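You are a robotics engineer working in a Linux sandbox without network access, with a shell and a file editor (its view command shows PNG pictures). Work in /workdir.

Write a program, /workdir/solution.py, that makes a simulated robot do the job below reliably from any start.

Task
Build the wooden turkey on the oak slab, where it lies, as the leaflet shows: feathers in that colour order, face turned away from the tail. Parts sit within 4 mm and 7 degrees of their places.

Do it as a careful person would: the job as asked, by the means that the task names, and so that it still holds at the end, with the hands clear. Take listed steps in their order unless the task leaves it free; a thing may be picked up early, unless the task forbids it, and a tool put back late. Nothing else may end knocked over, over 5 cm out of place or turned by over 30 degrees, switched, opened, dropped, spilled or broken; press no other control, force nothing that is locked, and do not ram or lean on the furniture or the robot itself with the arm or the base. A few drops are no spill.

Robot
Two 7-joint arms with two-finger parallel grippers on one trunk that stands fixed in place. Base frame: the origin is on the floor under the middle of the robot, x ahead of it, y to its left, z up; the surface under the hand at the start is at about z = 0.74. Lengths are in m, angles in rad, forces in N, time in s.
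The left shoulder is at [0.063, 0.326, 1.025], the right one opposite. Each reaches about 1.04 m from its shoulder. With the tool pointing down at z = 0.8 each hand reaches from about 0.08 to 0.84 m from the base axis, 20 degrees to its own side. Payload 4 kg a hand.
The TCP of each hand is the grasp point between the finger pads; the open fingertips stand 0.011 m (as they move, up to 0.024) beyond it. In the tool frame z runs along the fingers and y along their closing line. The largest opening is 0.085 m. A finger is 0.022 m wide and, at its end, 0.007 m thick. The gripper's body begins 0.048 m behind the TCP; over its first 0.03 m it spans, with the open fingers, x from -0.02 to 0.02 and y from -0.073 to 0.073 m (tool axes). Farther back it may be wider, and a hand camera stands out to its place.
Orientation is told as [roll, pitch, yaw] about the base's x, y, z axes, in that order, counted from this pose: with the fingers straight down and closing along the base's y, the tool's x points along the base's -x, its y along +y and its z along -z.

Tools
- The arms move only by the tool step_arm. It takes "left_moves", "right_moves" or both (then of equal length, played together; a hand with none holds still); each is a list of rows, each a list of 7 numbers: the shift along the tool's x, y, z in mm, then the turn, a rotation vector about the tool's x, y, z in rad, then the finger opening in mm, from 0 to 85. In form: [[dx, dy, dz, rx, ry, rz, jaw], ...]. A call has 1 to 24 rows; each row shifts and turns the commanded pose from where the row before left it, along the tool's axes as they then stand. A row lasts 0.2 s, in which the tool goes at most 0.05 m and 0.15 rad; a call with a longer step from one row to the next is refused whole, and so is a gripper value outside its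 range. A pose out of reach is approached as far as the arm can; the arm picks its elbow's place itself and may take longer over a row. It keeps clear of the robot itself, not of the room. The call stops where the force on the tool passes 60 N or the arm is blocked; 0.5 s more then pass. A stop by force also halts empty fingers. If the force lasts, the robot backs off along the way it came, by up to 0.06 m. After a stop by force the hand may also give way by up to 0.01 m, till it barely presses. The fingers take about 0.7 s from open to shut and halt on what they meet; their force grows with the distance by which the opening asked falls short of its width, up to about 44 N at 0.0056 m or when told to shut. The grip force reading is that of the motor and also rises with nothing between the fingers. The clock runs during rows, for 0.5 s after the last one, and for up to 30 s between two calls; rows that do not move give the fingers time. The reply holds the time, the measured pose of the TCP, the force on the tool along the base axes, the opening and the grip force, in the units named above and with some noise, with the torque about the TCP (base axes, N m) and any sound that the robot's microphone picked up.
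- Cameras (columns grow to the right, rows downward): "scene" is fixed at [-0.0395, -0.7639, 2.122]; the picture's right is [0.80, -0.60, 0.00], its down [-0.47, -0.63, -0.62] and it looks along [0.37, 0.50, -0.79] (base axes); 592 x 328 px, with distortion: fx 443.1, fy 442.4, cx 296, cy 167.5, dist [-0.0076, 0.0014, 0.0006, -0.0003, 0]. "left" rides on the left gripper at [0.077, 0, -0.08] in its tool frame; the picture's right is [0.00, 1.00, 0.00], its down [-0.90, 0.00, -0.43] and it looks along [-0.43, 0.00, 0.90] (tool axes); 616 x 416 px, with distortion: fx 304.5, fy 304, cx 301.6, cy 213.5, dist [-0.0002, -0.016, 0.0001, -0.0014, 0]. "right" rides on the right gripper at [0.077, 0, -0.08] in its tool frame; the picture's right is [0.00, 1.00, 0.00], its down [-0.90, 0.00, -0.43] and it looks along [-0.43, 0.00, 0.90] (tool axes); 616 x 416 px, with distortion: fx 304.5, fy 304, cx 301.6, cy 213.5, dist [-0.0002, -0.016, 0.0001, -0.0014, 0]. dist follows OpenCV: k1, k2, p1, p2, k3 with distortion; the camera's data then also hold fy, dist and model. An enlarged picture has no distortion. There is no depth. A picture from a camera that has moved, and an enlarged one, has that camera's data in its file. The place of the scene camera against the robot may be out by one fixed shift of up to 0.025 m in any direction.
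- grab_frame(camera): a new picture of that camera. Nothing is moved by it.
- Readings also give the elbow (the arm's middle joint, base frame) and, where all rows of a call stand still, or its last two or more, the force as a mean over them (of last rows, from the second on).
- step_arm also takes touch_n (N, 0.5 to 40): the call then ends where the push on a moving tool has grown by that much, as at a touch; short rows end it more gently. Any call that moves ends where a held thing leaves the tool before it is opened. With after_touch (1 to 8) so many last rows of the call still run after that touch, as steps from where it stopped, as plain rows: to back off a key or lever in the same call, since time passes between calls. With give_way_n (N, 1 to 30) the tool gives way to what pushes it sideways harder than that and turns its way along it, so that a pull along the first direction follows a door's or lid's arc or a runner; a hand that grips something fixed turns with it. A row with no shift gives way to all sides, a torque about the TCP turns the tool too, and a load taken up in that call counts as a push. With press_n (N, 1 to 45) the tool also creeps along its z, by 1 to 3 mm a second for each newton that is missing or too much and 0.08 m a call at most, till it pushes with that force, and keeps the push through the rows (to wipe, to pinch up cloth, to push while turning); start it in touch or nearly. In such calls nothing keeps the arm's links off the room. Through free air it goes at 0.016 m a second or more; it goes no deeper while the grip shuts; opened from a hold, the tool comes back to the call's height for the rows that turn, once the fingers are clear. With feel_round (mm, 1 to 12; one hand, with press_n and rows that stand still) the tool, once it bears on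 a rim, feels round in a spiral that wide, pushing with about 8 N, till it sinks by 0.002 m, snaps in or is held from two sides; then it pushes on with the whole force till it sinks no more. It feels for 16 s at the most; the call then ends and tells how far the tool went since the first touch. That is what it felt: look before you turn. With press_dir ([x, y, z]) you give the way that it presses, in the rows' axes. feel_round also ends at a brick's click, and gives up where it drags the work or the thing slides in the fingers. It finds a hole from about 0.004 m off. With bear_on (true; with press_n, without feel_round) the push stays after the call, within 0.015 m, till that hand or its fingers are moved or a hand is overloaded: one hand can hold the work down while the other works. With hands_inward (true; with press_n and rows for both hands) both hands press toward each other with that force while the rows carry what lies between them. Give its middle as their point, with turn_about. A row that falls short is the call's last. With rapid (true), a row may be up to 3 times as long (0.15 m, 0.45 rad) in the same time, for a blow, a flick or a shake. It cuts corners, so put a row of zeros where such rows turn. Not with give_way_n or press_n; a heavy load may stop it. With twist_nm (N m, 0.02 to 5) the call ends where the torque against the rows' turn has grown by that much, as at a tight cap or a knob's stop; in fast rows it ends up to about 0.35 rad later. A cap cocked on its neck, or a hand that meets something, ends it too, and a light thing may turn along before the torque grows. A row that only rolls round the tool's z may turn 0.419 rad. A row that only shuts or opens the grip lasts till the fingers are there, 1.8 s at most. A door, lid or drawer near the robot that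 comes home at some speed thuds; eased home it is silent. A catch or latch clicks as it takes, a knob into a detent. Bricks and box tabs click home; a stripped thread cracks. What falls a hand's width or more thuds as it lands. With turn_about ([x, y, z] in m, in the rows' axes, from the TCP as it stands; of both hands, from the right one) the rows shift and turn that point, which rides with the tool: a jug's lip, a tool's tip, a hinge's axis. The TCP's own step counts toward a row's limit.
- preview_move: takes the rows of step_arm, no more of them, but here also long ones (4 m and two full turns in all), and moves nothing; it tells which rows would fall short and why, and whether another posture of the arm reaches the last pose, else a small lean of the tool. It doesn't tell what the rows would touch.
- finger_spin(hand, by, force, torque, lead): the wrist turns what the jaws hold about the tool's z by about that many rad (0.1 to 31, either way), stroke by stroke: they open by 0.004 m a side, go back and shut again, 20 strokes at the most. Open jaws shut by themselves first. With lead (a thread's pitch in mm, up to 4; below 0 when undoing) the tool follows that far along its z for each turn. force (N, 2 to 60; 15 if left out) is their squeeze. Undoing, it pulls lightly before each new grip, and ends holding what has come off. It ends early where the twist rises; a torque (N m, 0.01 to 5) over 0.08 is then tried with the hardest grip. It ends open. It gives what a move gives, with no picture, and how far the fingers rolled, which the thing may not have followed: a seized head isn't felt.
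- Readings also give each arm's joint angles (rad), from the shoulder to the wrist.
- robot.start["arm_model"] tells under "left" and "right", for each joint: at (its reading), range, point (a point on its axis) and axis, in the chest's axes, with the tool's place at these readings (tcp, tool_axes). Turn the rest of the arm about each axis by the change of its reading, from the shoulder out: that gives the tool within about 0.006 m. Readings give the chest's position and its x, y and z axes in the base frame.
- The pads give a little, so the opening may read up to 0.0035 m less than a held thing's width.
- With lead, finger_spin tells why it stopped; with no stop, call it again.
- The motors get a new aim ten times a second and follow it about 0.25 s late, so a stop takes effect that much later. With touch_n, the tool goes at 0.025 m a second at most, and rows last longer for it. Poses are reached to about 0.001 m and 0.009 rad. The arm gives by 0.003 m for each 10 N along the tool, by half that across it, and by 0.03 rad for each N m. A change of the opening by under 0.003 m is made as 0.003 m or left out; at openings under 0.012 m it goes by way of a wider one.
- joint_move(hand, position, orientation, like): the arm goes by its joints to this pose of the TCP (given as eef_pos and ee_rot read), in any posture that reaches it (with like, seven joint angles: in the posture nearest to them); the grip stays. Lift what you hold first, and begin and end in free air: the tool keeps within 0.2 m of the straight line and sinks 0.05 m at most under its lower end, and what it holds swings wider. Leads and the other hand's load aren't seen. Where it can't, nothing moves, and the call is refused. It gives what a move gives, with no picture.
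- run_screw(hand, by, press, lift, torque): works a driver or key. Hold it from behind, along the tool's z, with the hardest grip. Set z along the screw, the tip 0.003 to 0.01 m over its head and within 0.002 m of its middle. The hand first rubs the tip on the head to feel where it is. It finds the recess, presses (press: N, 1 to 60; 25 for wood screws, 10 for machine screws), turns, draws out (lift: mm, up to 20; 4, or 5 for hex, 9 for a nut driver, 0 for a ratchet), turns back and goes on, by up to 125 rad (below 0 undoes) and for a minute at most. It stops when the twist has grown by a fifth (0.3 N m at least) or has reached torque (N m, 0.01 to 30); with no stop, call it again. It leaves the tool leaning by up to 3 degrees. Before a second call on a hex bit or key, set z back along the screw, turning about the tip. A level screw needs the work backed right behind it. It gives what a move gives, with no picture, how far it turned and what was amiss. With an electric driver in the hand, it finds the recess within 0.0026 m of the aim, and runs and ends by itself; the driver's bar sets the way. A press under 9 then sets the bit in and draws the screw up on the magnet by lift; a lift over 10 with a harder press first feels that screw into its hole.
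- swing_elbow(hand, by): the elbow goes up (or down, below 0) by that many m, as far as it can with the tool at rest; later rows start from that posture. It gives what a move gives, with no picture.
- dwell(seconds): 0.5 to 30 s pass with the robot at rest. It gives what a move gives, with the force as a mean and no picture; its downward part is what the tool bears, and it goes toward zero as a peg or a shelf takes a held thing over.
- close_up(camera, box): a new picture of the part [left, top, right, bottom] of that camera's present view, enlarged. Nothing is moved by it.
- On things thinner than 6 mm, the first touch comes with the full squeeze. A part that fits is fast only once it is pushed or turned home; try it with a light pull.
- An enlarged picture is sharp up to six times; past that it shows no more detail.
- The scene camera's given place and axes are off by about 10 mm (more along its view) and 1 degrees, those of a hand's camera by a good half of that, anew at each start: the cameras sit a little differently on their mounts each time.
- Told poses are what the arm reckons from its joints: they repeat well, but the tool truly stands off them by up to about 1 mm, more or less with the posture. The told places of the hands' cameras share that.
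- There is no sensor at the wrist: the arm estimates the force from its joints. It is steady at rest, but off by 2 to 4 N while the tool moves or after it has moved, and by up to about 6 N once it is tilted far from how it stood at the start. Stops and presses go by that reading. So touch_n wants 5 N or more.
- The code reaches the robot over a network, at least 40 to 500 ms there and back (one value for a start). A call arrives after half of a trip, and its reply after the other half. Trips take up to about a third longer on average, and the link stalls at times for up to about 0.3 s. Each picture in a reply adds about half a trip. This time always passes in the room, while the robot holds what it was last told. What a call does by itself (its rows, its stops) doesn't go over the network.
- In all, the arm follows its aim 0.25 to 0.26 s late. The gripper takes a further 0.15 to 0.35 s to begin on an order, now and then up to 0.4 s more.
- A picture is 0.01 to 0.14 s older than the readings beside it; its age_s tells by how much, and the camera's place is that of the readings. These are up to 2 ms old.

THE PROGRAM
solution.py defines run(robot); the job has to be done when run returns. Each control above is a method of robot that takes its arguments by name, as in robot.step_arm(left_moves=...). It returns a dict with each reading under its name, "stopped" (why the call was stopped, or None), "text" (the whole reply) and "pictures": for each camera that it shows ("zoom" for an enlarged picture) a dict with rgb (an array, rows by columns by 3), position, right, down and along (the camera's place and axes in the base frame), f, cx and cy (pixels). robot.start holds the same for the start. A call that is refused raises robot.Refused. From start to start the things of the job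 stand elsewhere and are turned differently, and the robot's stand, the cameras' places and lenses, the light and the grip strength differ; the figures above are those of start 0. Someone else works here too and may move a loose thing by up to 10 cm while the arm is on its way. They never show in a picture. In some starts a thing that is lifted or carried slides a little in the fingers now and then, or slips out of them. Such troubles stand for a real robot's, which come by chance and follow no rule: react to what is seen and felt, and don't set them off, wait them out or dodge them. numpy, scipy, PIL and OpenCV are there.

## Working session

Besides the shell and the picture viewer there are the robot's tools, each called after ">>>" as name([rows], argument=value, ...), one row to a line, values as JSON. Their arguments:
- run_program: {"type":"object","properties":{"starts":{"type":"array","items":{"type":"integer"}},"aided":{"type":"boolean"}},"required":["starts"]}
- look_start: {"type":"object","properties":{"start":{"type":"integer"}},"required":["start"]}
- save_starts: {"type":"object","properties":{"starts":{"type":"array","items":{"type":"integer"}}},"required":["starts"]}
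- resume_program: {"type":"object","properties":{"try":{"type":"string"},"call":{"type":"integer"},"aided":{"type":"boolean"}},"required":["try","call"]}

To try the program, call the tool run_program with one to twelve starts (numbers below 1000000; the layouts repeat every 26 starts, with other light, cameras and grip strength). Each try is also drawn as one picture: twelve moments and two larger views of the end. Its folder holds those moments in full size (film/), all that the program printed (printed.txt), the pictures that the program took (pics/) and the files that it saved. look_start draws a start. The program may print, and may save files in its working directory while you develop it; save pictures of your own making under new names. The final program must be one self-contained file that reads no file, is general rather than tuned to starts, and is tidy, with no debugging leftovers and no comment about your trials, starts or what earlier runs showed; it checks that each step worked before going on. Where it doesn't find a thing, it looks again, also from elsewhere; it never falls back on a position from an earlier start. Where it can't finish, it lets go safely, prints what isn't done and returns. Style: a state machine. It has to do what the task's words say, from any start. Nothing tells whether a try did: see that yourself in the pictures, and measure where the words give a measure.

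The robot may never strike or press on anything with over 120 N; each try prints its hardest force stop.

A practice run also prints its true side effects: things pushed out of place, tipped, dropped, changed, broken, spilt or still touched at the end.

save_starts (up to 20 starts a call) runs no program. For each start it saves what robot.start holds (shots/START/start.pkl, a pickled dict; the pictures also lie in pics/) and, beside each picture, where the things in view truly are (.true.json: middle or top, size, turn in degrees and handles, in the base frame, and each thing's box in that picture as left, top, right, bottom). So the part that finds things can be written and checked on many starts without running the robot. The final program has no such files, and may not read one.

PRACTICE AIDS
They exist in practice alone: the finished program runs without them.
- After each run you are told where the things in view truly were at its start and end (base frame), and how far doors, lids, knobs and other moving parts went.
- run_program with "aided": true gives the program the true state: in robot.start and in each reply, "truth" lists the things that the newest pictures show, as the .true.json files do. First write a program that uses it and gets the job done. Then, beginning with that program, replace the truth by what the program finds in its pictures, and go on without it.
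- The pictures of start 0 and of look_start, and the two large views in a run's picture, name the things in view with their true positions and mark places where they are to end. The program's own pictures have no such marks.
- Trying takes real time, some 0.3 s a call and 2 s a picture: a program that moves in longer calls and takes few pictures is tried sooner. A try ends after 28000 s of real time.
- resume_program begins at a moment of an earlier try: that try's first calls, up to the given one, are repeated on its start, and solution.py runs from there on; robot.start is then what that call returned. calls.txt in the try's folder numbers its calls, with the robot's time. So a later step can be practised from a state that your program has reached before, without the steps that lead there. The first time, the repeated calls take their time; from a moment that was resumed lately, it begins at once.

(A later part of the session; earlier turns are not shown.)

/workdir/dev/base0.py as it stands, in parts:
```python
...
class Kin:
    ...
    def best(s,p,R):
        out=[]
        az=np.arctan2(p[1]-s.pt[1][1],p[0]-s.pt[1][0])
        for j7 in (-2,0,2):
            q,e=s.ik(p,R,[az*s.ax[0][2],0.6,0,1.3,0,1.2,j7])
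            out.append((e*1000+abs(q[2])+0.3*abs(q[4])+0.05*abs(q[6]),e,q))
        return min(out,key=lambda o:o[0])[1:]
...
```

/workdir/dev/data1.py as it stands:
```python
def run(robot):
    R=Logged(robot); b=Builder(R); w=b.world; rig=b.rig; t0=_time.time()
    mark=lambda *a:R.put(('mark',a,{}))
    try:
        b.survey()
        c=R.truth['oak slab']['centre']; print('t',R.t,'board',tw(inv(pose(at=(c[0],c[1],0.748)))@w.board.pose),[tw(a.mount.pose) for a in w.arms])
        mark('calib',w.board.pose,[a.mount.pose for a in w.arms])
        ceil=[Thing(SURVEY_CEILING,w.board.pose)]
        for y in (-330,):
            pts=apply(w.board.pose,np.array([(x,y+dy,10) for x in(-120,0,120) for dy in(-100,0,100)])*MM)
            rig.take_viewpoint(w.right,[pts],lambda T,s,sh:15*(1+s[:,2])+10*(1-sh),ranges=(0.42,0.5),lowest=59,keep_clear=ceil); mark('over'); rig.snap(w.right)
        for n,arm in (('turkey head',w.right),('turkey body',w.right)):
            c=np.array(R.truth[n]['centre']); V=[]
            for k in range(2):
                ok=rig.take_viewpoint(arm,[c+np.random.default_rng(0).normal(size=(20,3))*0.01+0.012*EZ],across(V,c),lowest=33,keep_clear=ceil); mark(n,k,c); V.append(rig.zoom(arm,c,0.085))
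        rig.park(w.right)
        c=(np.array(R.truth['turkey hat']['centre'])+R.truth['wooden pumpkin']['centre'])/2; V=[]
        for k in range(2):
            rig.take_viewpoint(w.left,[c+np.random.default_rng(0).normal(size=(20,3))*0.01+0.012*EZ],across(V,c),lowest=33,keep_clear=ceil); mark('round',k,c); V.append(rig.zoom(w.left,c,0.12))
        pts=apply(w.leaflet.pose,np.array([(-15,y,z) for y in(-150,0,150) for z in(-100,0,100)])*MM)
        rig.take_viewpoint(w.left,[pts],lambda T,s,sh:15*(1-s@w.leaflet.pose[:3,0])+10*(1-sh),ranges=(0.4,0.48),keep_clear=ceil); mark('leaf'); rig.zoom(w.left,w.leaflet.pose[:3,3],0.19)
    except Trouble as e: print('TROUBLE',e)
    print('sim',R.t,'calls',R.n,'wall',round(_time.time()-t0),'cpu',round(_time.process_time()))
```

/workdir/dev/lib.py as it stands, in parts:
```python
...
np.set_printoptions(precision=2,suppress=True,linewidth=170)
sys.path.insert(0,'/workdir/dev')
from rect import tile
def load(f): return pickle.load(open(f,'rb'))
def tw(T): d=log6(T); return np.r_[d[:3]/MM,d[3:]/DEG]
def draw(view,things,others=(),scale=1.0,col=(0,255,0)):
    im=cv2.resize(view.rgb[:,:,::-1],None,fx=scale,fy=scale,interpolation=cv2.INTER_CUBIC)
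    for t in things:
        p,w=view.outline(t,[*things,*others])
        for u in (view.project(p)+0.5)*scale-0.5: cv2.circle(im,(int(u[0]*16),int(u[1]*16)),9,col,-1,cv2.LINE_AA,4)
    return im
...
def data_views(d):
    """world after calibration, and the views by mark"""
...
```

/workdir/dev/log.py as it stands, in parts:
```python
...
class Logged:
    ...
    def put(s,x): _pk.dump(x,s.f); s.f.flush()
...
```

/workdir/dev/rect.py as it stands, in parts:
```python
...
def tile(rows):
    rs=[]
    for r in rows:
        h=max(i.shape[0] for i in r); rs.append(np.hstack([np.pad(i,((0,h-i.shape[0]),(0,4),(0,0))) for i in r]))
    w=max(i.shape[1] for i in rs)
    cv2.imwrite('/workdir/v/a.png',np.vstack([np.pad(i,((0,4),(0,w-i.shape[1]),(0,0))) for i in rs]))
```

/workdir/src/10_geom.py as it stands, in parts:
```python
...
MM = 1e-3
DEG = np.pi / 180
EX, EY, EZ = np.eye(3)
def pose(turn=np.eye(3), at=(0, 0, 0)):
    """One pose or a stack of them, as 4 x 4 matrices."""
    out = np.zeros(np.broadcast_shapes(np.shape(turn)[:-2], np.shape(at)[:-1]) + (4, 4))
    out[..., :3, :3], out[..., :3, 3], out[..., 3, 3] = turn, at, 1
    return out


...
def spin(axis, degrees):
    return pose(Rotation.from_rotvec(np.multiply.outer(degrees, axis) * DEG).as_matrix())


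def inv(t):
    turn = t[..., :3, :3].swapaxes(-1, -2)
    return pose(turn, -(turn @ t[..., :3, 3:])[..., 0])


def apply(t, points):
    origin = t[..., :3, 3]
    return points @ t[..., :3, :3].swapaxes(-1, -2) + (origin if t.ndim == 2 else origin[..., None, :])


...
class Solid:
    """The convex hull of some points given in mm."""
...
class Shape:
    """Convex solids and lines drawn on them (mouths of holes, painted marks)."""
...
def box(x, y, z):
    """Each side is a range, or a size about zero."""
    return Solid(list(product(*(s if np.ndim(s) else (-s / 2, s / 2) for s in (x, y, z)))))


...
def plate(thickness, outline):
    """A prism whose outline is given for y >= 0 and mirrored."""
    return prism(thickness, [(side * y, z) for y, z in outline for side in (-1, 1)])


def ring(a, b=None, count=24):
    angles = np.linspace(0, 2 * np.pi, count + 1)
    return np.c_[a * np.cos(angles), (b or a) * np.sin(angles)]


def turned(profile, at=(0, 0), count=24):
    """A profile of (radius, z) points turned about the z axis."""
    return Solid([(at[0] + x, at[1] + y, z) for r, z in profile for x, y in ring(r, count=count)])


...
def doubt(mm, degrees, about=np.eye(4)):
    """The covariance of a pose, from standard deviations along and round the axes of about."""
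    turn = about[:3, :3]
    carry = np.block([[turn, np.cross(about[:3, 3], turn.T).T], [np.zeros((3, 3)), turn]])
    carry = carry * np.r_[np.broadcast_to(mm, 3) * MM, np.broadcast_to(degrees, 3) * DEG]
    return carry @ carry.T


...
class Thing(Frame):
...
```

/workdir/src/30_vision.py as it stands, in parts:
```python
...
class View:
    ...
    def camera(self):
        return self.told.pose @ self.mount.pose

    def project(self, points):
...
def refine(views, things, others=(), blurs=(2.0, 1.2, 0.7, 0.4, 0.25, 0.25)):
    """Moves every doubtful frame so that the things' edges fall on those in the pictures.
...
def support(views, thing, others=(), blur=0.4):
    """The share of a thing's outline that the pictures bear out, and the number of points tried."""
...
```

View /workdir/v/a.png

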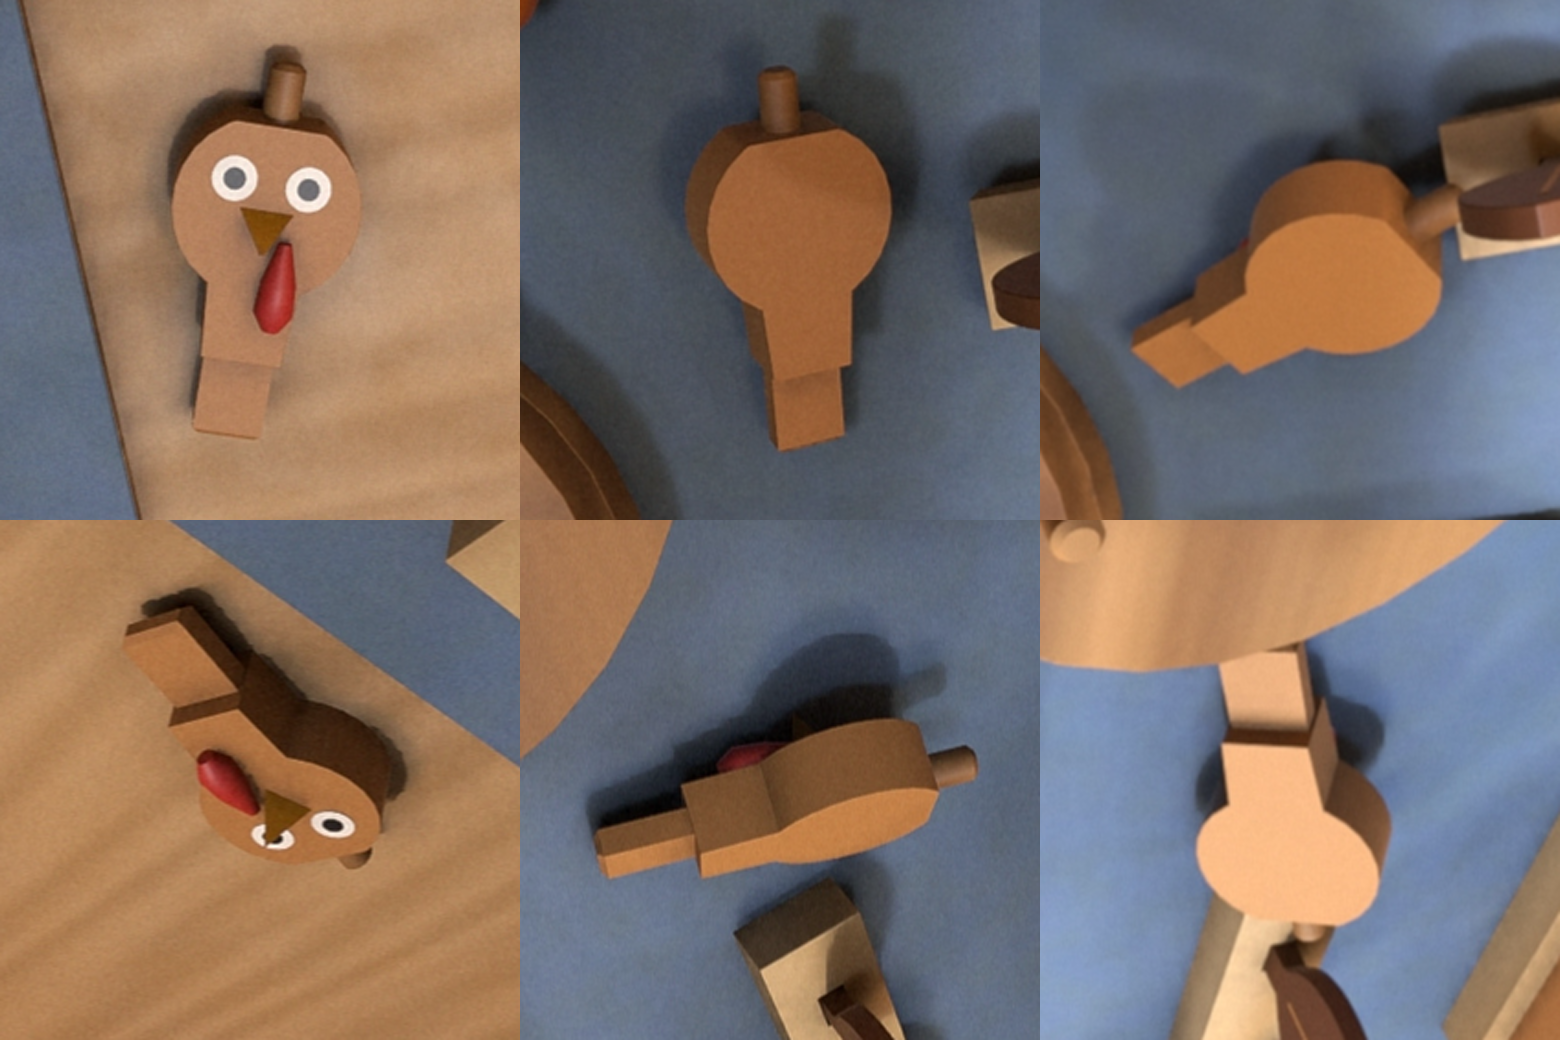

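```bash
cd /workdir && cat > dev/fitd.py <<'E'
from lib import *
def fit_dims(make,P,sets,free,rounds=((1.0,0.8),(0.6,0.4),(0.4,0.25),(0.3,0.15),(0.25,0.1)),verbose=True):
    """sets: list of (views, thing)"""
    def score(P,blur):
        sh=make(**P); s=n=0
        for V,t in sets:
            t.shape=sh; a,b=support(V,t,blur=blur); s+=a*b; n+=b
        return (s-0.3*n)
    for blur,step in rounds:
        sh=make(**P)
        for V,t in sets:
            t.shape=sh; t.put(t.pose,doubt(3,3)); refine(V,[t],blurs=(blur*1.5,blur,blur))
        for k in free:
            xs=np.array([-2,-1,0,1,2])*step; ys=np.array([score({**P,k:P[k]+x},blur) for x in xs]); i=ys.argmax(); d=xs[i]
            if 0<i<4: d+=step*0.5*(ys[i-1]-ys[i+1])/(ys[i-1]-2*ys[i]+ys[i+1])
            P[k]=round(float(P[k]+d),2)
        if verbose: print(blur,{k:P[k] for k in free},round(score(P,blur)))
    sh=make(**P)
    for V,t in sets: t.shape=sh
    return P
def crop(v,t,r=0.058,size=520,others=(),dots=True):
    c=t.centre; s=v.focal[0]/np.linalg.norm(v.camera[:3,3]-c); k=size/(2*r*s); u=(v.project(c[None])[0]+0.5)*k-0.5
    im=draw(v,[t] if dots else [],others,scale=k); return cv2.getRectSubPix(im,(size,size),tuple(map(float,u)))
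E
cat > /tmp/h2.py <<'E'
import sys; sys.path.insert(0,'/workdir/dev')
from fitd import *
def make(t,R,zc,zt,w0,w1,z0,tt,tw_,pr,pz,ey,ez,er,bw,bz0,bz1,bx,bz):
    h=t/2
    top=np.degrees(np.arccos((zt-zc)/R))
    out=[(R*np.sin(a*DEG),zc+R*np.cos(a*DEG)) for a in np.linspace(top,150,12)]
    z1=zc-np.sqrt(R*R-w1*w1)
    return Shape([plate(t,out),plate(t,[(w0,z0),(w1,z1),(w1,z1+3)]),box(tt,tw_,(0,z0)),turned([(pr,zt),(pr,pz-1),(pr-1,pz)],count=16),
       Solid([(-h,-bw,bz1),(-h,bw,bz1),(-h,0,bz0),(-h-bx,0,bz)])],
       [([(-h,y+s*ey,z+ez) for y,z in ring(er,count=12)],-EX) for s in(-1,1)],spacing=1.0)
P=dict(t=17,R=20.5,zc=55,zt=73,w0=9,w1=10.4,z0=20,tt=6,tw_=16,pr=4,pz=86,ey=8,ez=60,er=5,bw=5.5,bz0=45,bz1=54,bx=11,bz=48)
sets=[]
for d in ('008_start14','008_start0','008_start8'):
    w,V,T=data_views(d); V=V['turkey head']; tr=T['turkey head']; best=None; sh=make(**P)
    for v in V: v.told.put(v.told.pose,doubt(1.0,0.1))
    for yaw in (tr['yaw']+90,tr['yaw']-90):
      for lean in (tr['tilt'],-tr['tilt']):
        if (lean>0)!=(d=='008_start14'): continue
        X=pose(at=tr['centre'])@spin(EZ,yaw)@spin(EY,lean)@pose(at=-sh.centre); t=Thing(sh,X,doubt(3,3))
        for v in V: v.told.pose=v.told.guess
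        refine(V,[t],blurs=(3,2,1.5,1,0.7)); s=support(V,t,blur=0.7)[0]; print(d,yaw,lean,s,tw(inv(X)@t.pose))
        if best is None or s>best[0]: best=(s,t)
    sets.append((V,best[1]))
P=fit_dims(make,P,sets,list(P))
pickle.dump((P,[t.pose for V,t in sets]),open('/tmp/head.pkl','wb'))
for V,t in sets: print(t.pose[2,:3],apply(t.pose,t.shape.corners)[:,2].min(),t.centre)
tile([[crop(V[k],t) for V,t in sets] for k in(0,1)])
E
time python3 /tmp/h2.py
```

```text
008_start14 -19.0 90 0.8397298223343813 [ 1.37  0.96 -0.14  0.72  0.29 -0.56]
008_start14 -199.0 90 0.36631695458045566 [ 3.76  2.31  1.29  0.56 -0.95 -3.2 ]
008_start0 177.0 -79 0.576352465086339 [-0.71 -1.56  0.   -5.76 -3.05  2.16]
008_start0 -3.0 -79 0.4134531272402063 [ 2.6  -2.7  -1.75 -3.23 -3.78  5.76]
008_start8 115.0 -79 0.4616570286013193 [ 3.74 -0.92  1.73 -6.84 -0.4   3.81]
008_start8 -65.0 -79 0.2873504807994875 [ 2.98  1.5  -3.87  0.92 -2.92 -3.1 ]
1.0 {'t': 17.03, 'R': 20.59, 'zc': 55.55, 'zt': 72.82, 'w0': 9.64, 'w1': 10.59, 'z0': 19.94, 'tt': 5.62, 'tw_': 15.45, 'pr': 4.04, 'pz': 85.65, 'ey': 7.92, 'ez': 60.88, 'er': 5.11, 'bw': 7.1, 'bz0': 46.6, 'bz1': 53.84, 'bx': 12.6, 'bz': 48.39} 1077
0.6 {'t': 16.75, 'R': 20.62, 'zc': 55.5, 'zt': 73.09, 'w0': 9.27, 'w1': 10.45, 'z0': 19.79, 'tt': 5.72, 'tw_': 15.6, 'pr': 4.04, 'pz': 85.27, 'ey': 8.02, 'ez': 61.14, 'er': 5.15, 'bw': 6.3, 'bz0': 46.74, 'bz1': 54.64, 'bx': 13.4, 'bz': 48.73} 839
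0.4 {'t': 16.62, 'R': 20.64, 'zc': 55.42, 'zt': 73.24, 'w0': 8.98, 'w1': 10.44, 'z0': 19.8, 'tt': 6.03, 'tw_': 15.79, 'pr': 4.03, 'pz': 85.22, 'ey': 8.05, 'ez': 61.2, 'er': 5.05, 'bw': 5.8, 'bz0': 46.62, 'bz1': 54.6, 'bx': 13.31, 'bz': 48.68} 638
0.3 {'t': 16.42, 'R': 20.63, 'zc': 55.34, 'zt': 73.26, 'w0': 8.88, 'w1': 10.38, 'z0': 19.79, 'tt': 6.1, 'tw_': 15.82, 'pr': 3.95, 'pz': 85.26, 'ey': 8.09, 'ez': 61.2, 'er': 5.05, 'bw': 5.86, 'bz0': 46.32, 'bz1': 54.59, 'bx': 13.44, 'bz': 48.76} 506
0.25 {'t': 16.22, 'R': 20.64, 'zc': 55.21, 'zt': 73.3, 'w0': 8.86, 'w1': 10.38, 'z0': 19.81, 'tt': 6.19, 'tw_': 15.93, 'pr': 3.95, 'pz': 85.27, 'ey': 8.08, 'ez': 61.18, 'er': 5.04, 'bw': 5.9, 'bz0': 46.27, 'bz1': 54.67, 'bx': 13.38, 'bz': 48.71} 482
[-1.   -0.01  0.  ] 0.736629190206977 [ 0.55 -0.44  0.75]
[ 0.99 -0.02  0.15] 0.7425091970619214 [ 0.65 -0.15  0.76]
[ 0.98 -0.05  0.18] 0.746237626789082 [ 0.63 -0.2   0.76]
real	0m16.660s
user	0m16.669s
sys	0m0.144s
```

View /workdir/v/a.png

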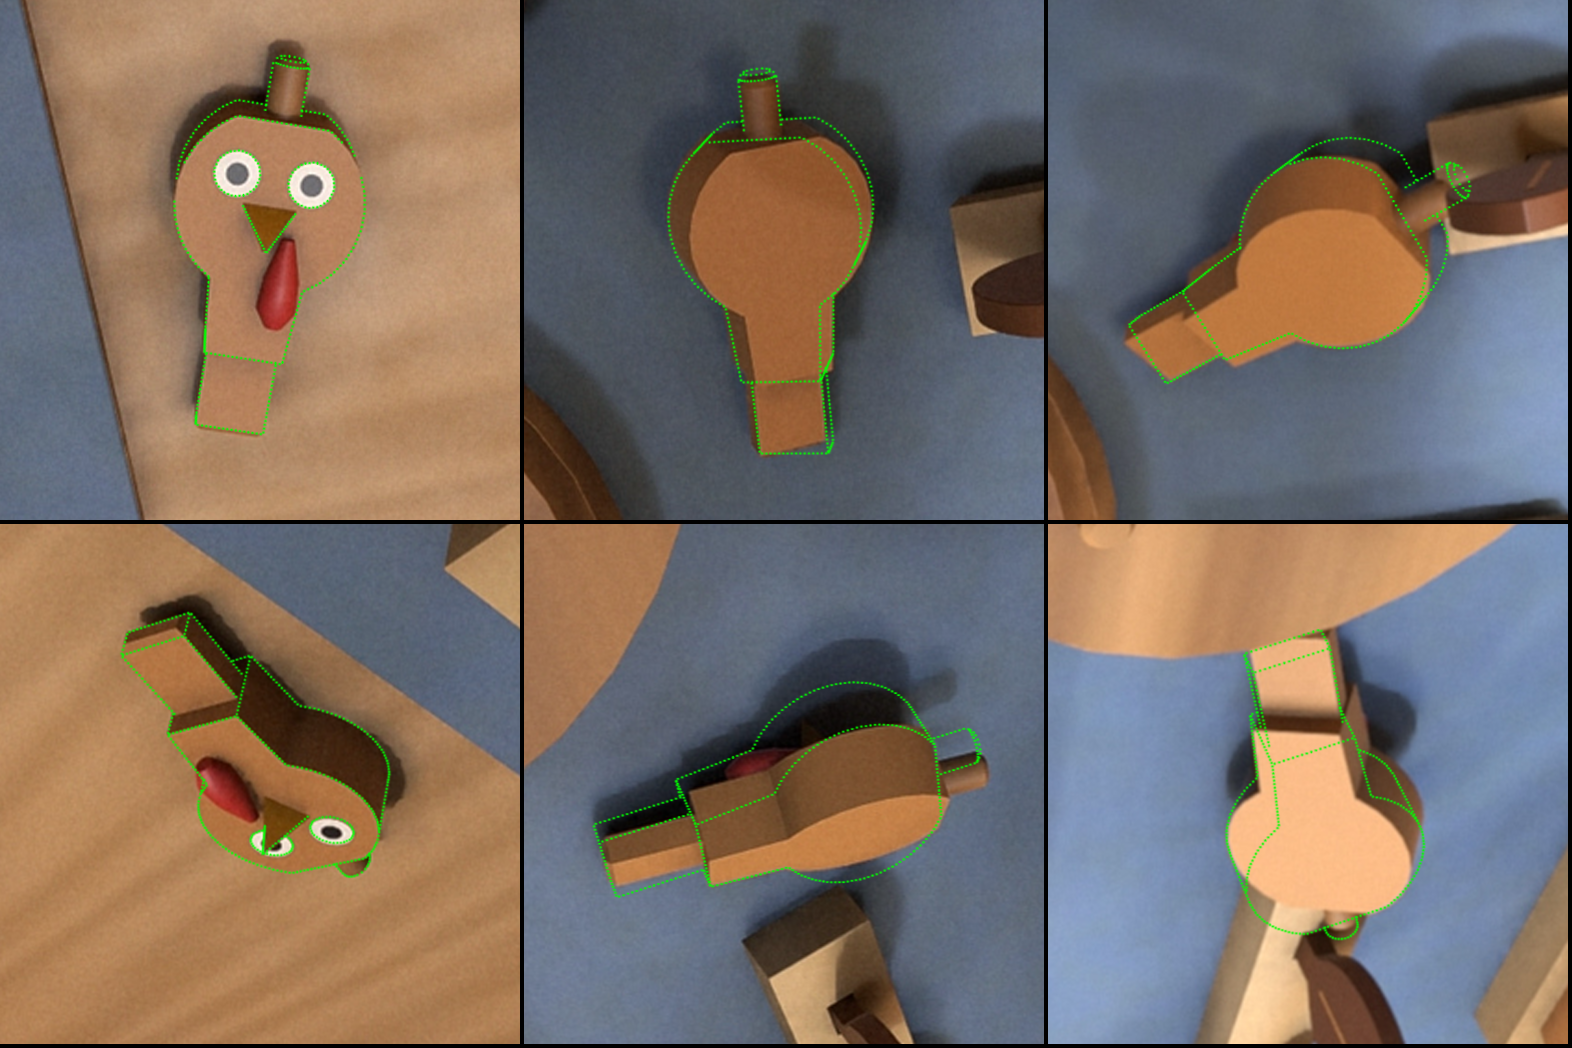

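```bash
cd /workdir && cat > /tmp/h3.py <<'E'
import sys; sys.path.insert(0,'/workdir/dev')
from fitd import *
def make(t,R,zc,zt,w0,w1,z0,tt,tw_,pr,pz,ey,ez,er,bw,bz0,bz1,bx,bz,wx,wy,wz0,wz1,wr,wzm):
    h=t/2
    top=np.degrees(np.arccos((zt-zc)/R))
    out=[(R*np.sin(a*DEG),zc+R*np.cos(a*DEG)) for a in np.linspace(top,150,12)]
    z1=zc-np.sqrt(R*R-w1*w1)
    return Shape([plate(t,out),plate(t,[(w0,z0),(w1,z1),(w1,z1+3)]),box(tt,tw_,(0,z0)),turned([(pr,zt),(pr,pz-1),(pr-1,pz)],count=16),
       Solid([(-h,-bw,bz1),(-h,bw,bz1),(-h,0,bz0),(-h-bx,0,bz)]),turned([(1.5,wz0),(wr-0.6,wz0+3),(wr,wzm),(1.3,wz1)],(wx,wy),12)],
       [([(-h,y+s*ey,z+ez) for y,z in ring(er,count=12)],-EX) for s in(-1,1)],spacing=1.0)
P,poses=load('/tmp/head.pkl'); P.update(wx=-11,wy=-5.5,wz0=27,wz1=47,wr=4.4,wzm=33)
def rests(sh):
    vol=np.array([s.hull.volume for s in sh.solids]); com=vol@np.array([s.corners.mean(0) for s in sh.solids])/vol.sum()
    H=ConvexHull(sh.corners); out=[]
    for eq in np.unique(H.equations.round(5),axis=0):
        d=-(eq[:3]@com+eq[3]); foot=com+d*eq[:3]
        if (H.equations[:,:3]@foot+H.equations[:,3]).max()<1e-5: out.append((-eq[:3],d/MM))
    return out
for u,d in rests(make(**P)): print(u,round(d,1),np.degrees(np.arccos(u[2])).round())
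sets=[]
for d,X0 in zip(('008_start14','008_start0','008_start8'),poses):
    w,V,T=data_views(d); V=V['turkey head']; tr=T['turkey head']; best=None; sh=make(**P)
    for v in V: v.told.put(v.told.pose,doubt(1.0,0.1))
    for roll in ((0,) if d=='008_start14' else (-45,-30,30,45)):
        X=pose(at=tr['centre'])@pose(X0[:3,:3])@spin(EZ,roll)@pose(at=-sh.centre); t=Thing(sh,X,doubt(3,6))
        for v in V: v.told.pose=v.told.guess
        refine(V,[t],blurs=(3,2,1.5,1,0.7)); s=support(V,t,blur=0.7)[0]; print(d,roll,s,tw(inv(X)@t.pose))
        if best is None or s>best[0]: best=(s,t)
    sets.append((V,best[1]))
P=fit_dims(make,P,sets,list(P))
pickle.dump((P,[t.pose for V,t in sets]),open('/tmp/head2.pkl','wb'))
for V,t in sets: print(t.pose[2,:3],apply(t.pose,t.shape.corners)[:,2].min(),t.centre*1000)
for u,d in rests(make(**P)): print(u,round(d,1),np.degrees(np.arccos(u[2])).round())
tile([[crop(V[k],t) for V,t in sets] for k in(0,1)])
E
time python3 /tmp/h3.py
```

```text
[ 0.94 -0.04  0.35] 19.5 70.0
[ 0.89  0.11 -0.44] 19.4 116.0
[ 0.89 -0.11 -0.44] 19.4 116.0
[0.83 0.56 0.08] 17.4 85.0
[ 0.81 -0.55  0.2 ] 16.9 78.0
[0.   0.97 0.23] 18.7 77.0
[ 0. -0.  1.] 47.6 0.0
[-0. -0. -1.] 37.7 180.0
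[-0.   -0.97  0.23] 18.9 77.0
[-1.  0.  0.] 8.4 90.0
008_start14 0 0.8829443912692998 [ 1.49  0.25 -0.5   0.19  0.2   0.13]
008_start0 -45 0.3974171327750314 [-2.14  0.49 -0.24  0.19 -0.46 -5.35]
008_start0 -30 0.412529510267389 [ -2.69  -0.18  -0.1    0.13  -0.94 -13.82]
008_start0 30 0.9431766185075007 [-3.85  1.78  0.16 -0.24  3.52  1.88]
008_start0 45 0.943160499651763 [ -3.49   0.95   0.13   0.23   3.53 -13.07]
008_start8 -45 0.3475715461535815 [ 1.8   1.69  2.52 -7.55 -1.34 -7.35]
008_start8 -30 0.36444054997911485 [  0.9    0.19   1.63  -4.89  -2.86 -17.62]
008_start8 30 0.8743462600774615 [-1.47  0.79 -0.35 -0.36  1.66 -0.58]
008_start8 45 0.8747492389953583 [ -1.45  -0.49  -0.35  -0.13   1.7  -15.52]
1.0 {'t': 16.2, 'R': 20.58, 'zc': 55.25, 'zt': 73.06, 'w0': 9.0, 'w1': 10.29, 'z0': 19.93, 'tt': 6.37, 'tw_': 16.12, 'pr': 4.01, 'pz': 85.45, 'ey': 8.02, 'ez': 61.12, 'er': 5.14, 'bw': 7.5, 'bz0': 46.49, 'bz1': 54.76, 'bx': 14.98, 'bz': 48.71, 'wx': -10.88, 'wy': -5.3, 'wz0': 28.6, 'wz1': 48.6, 'wr': 4.47, 'wzm': 32.04} 1677
0.6 {'t': 16.13, 'R': 20.57, 'zc': 55.22, 'zt': 73.17, 'w0': 9.05, 'w1': 10.32, 'z0': 19.88, 'tt': 6.28, 'tw_': 16.15, 'pr': 4.01, 'pz': 85.24, 'ey': 8.03, 'ez': 61.14, 'er': 5.16, 'bw': 6.7, 'bz0': 46.56, 'bz1': 55.28, 'bx': 14.18, 'bz': 48.49, 'wx': -10.88, 'wy': -5.31, 'wz0': 28.67, 'wz1': 49.4, 'wr': 4.17, 'wzm': 32.31} 1577
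0.4 {'t': 16.1, 'R': 20.58, 'zc': 55.17, 'zt': 73.22, 'w0': 9.03, 'w1': 10.39, 'z0': 19.86, 'tt': 6.26, 'tw_': 16.18, 'pr': 4.02, 'pz': 85.23, 'ey': 8.04, 'ez': 61.17, 'er': 5.04, 'bw': 6.38, 'bz0': 46.67, 'bz1': 55.16, 'bx': 13.68, 'bz': 48.49, 'wx': -10.88, 'wy': -5.44, 'wz0': 28.65, 'wz1': 49.27, 'wr': 4.17, 'wzm': 32.52} 1476
0.3 {'t': 16.1, 'R': 20.59, 'zc': 55.14, 'zt': 73.25, 'w0': 9.0, 'w1': 10.43, 'z0': 19.84, 'tt': 6.23, 'tw_': 16.18, 'pr': 3.97, 'pz': 85.21, 'ey': 8.07, 'ez': 61.13, 'er': 5.04, 'bw': 6.34, 'bz0': 46.37, 'bz1': 55.15, 'bx': 13.84, 'bz': 48.58, 'wx': -10.83, 'wy': -5.43, 'wz0': 28.72, 'wz1': 48.97, 'wr': 4.07, 'wzm': 32.56} 1378
0.25 {'t': 16.05, 'R': 20.6, 'zc': 55.13, 'zt': 73.24, 'w0': 9.01, 'w1': 10.42, 'z0': 19.82, 'tt': 6.22, 'tw_': 16.2, 'pr': 3.97, 'pz': 85.22, 'ey': 8.07, 'ez': 61.1, 'er': 5.03, 'bw': 6.34, 'bz0': 46.17, 'bz1': 55.11, 'bx': 13.85, 'bz': 48.61, 'wx': -10.83, 'wy': -5.43, 'wz0': 28.75, 'wz1': 49.09, 'wr': 4.08, 'wzm': 32.67} 1355
[-1.   -0.01  0.01] 0.7370892671005407 [ 549.65 -443.95  752.27]
[ 0.82 -0.54  0.2 ] 0.7441256804018371 [ 654.1  -143.42  755.19]
[ 0.82 -0.54  0.2 ] 0.7463622189916184 [ 634.4  -198.84  757.46]
[0.93 0.   0.36] 19.8 69.0
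[ 0.89  0.13 -0.45] 19.6 116.0
[ 0.89 -0.13 -0.45] 19.6 116.0
[0.81 0.57 0.11] 17.4 83.0
[ 0.8  -0.57  0.21] 17.1 78.0
[0.   0.97 0.23] 18.7 77.0
[ 0. -0.  1.] 47.5 0.0
[-0. -0. -1.] 37.7 180.0
[-0.   -0.97  0.23] 18.9 77.0
[-1.  0.  0.] 8.3 90.0
real	0m23.689s
user	0m23.742s
sys	0m0.108s
```

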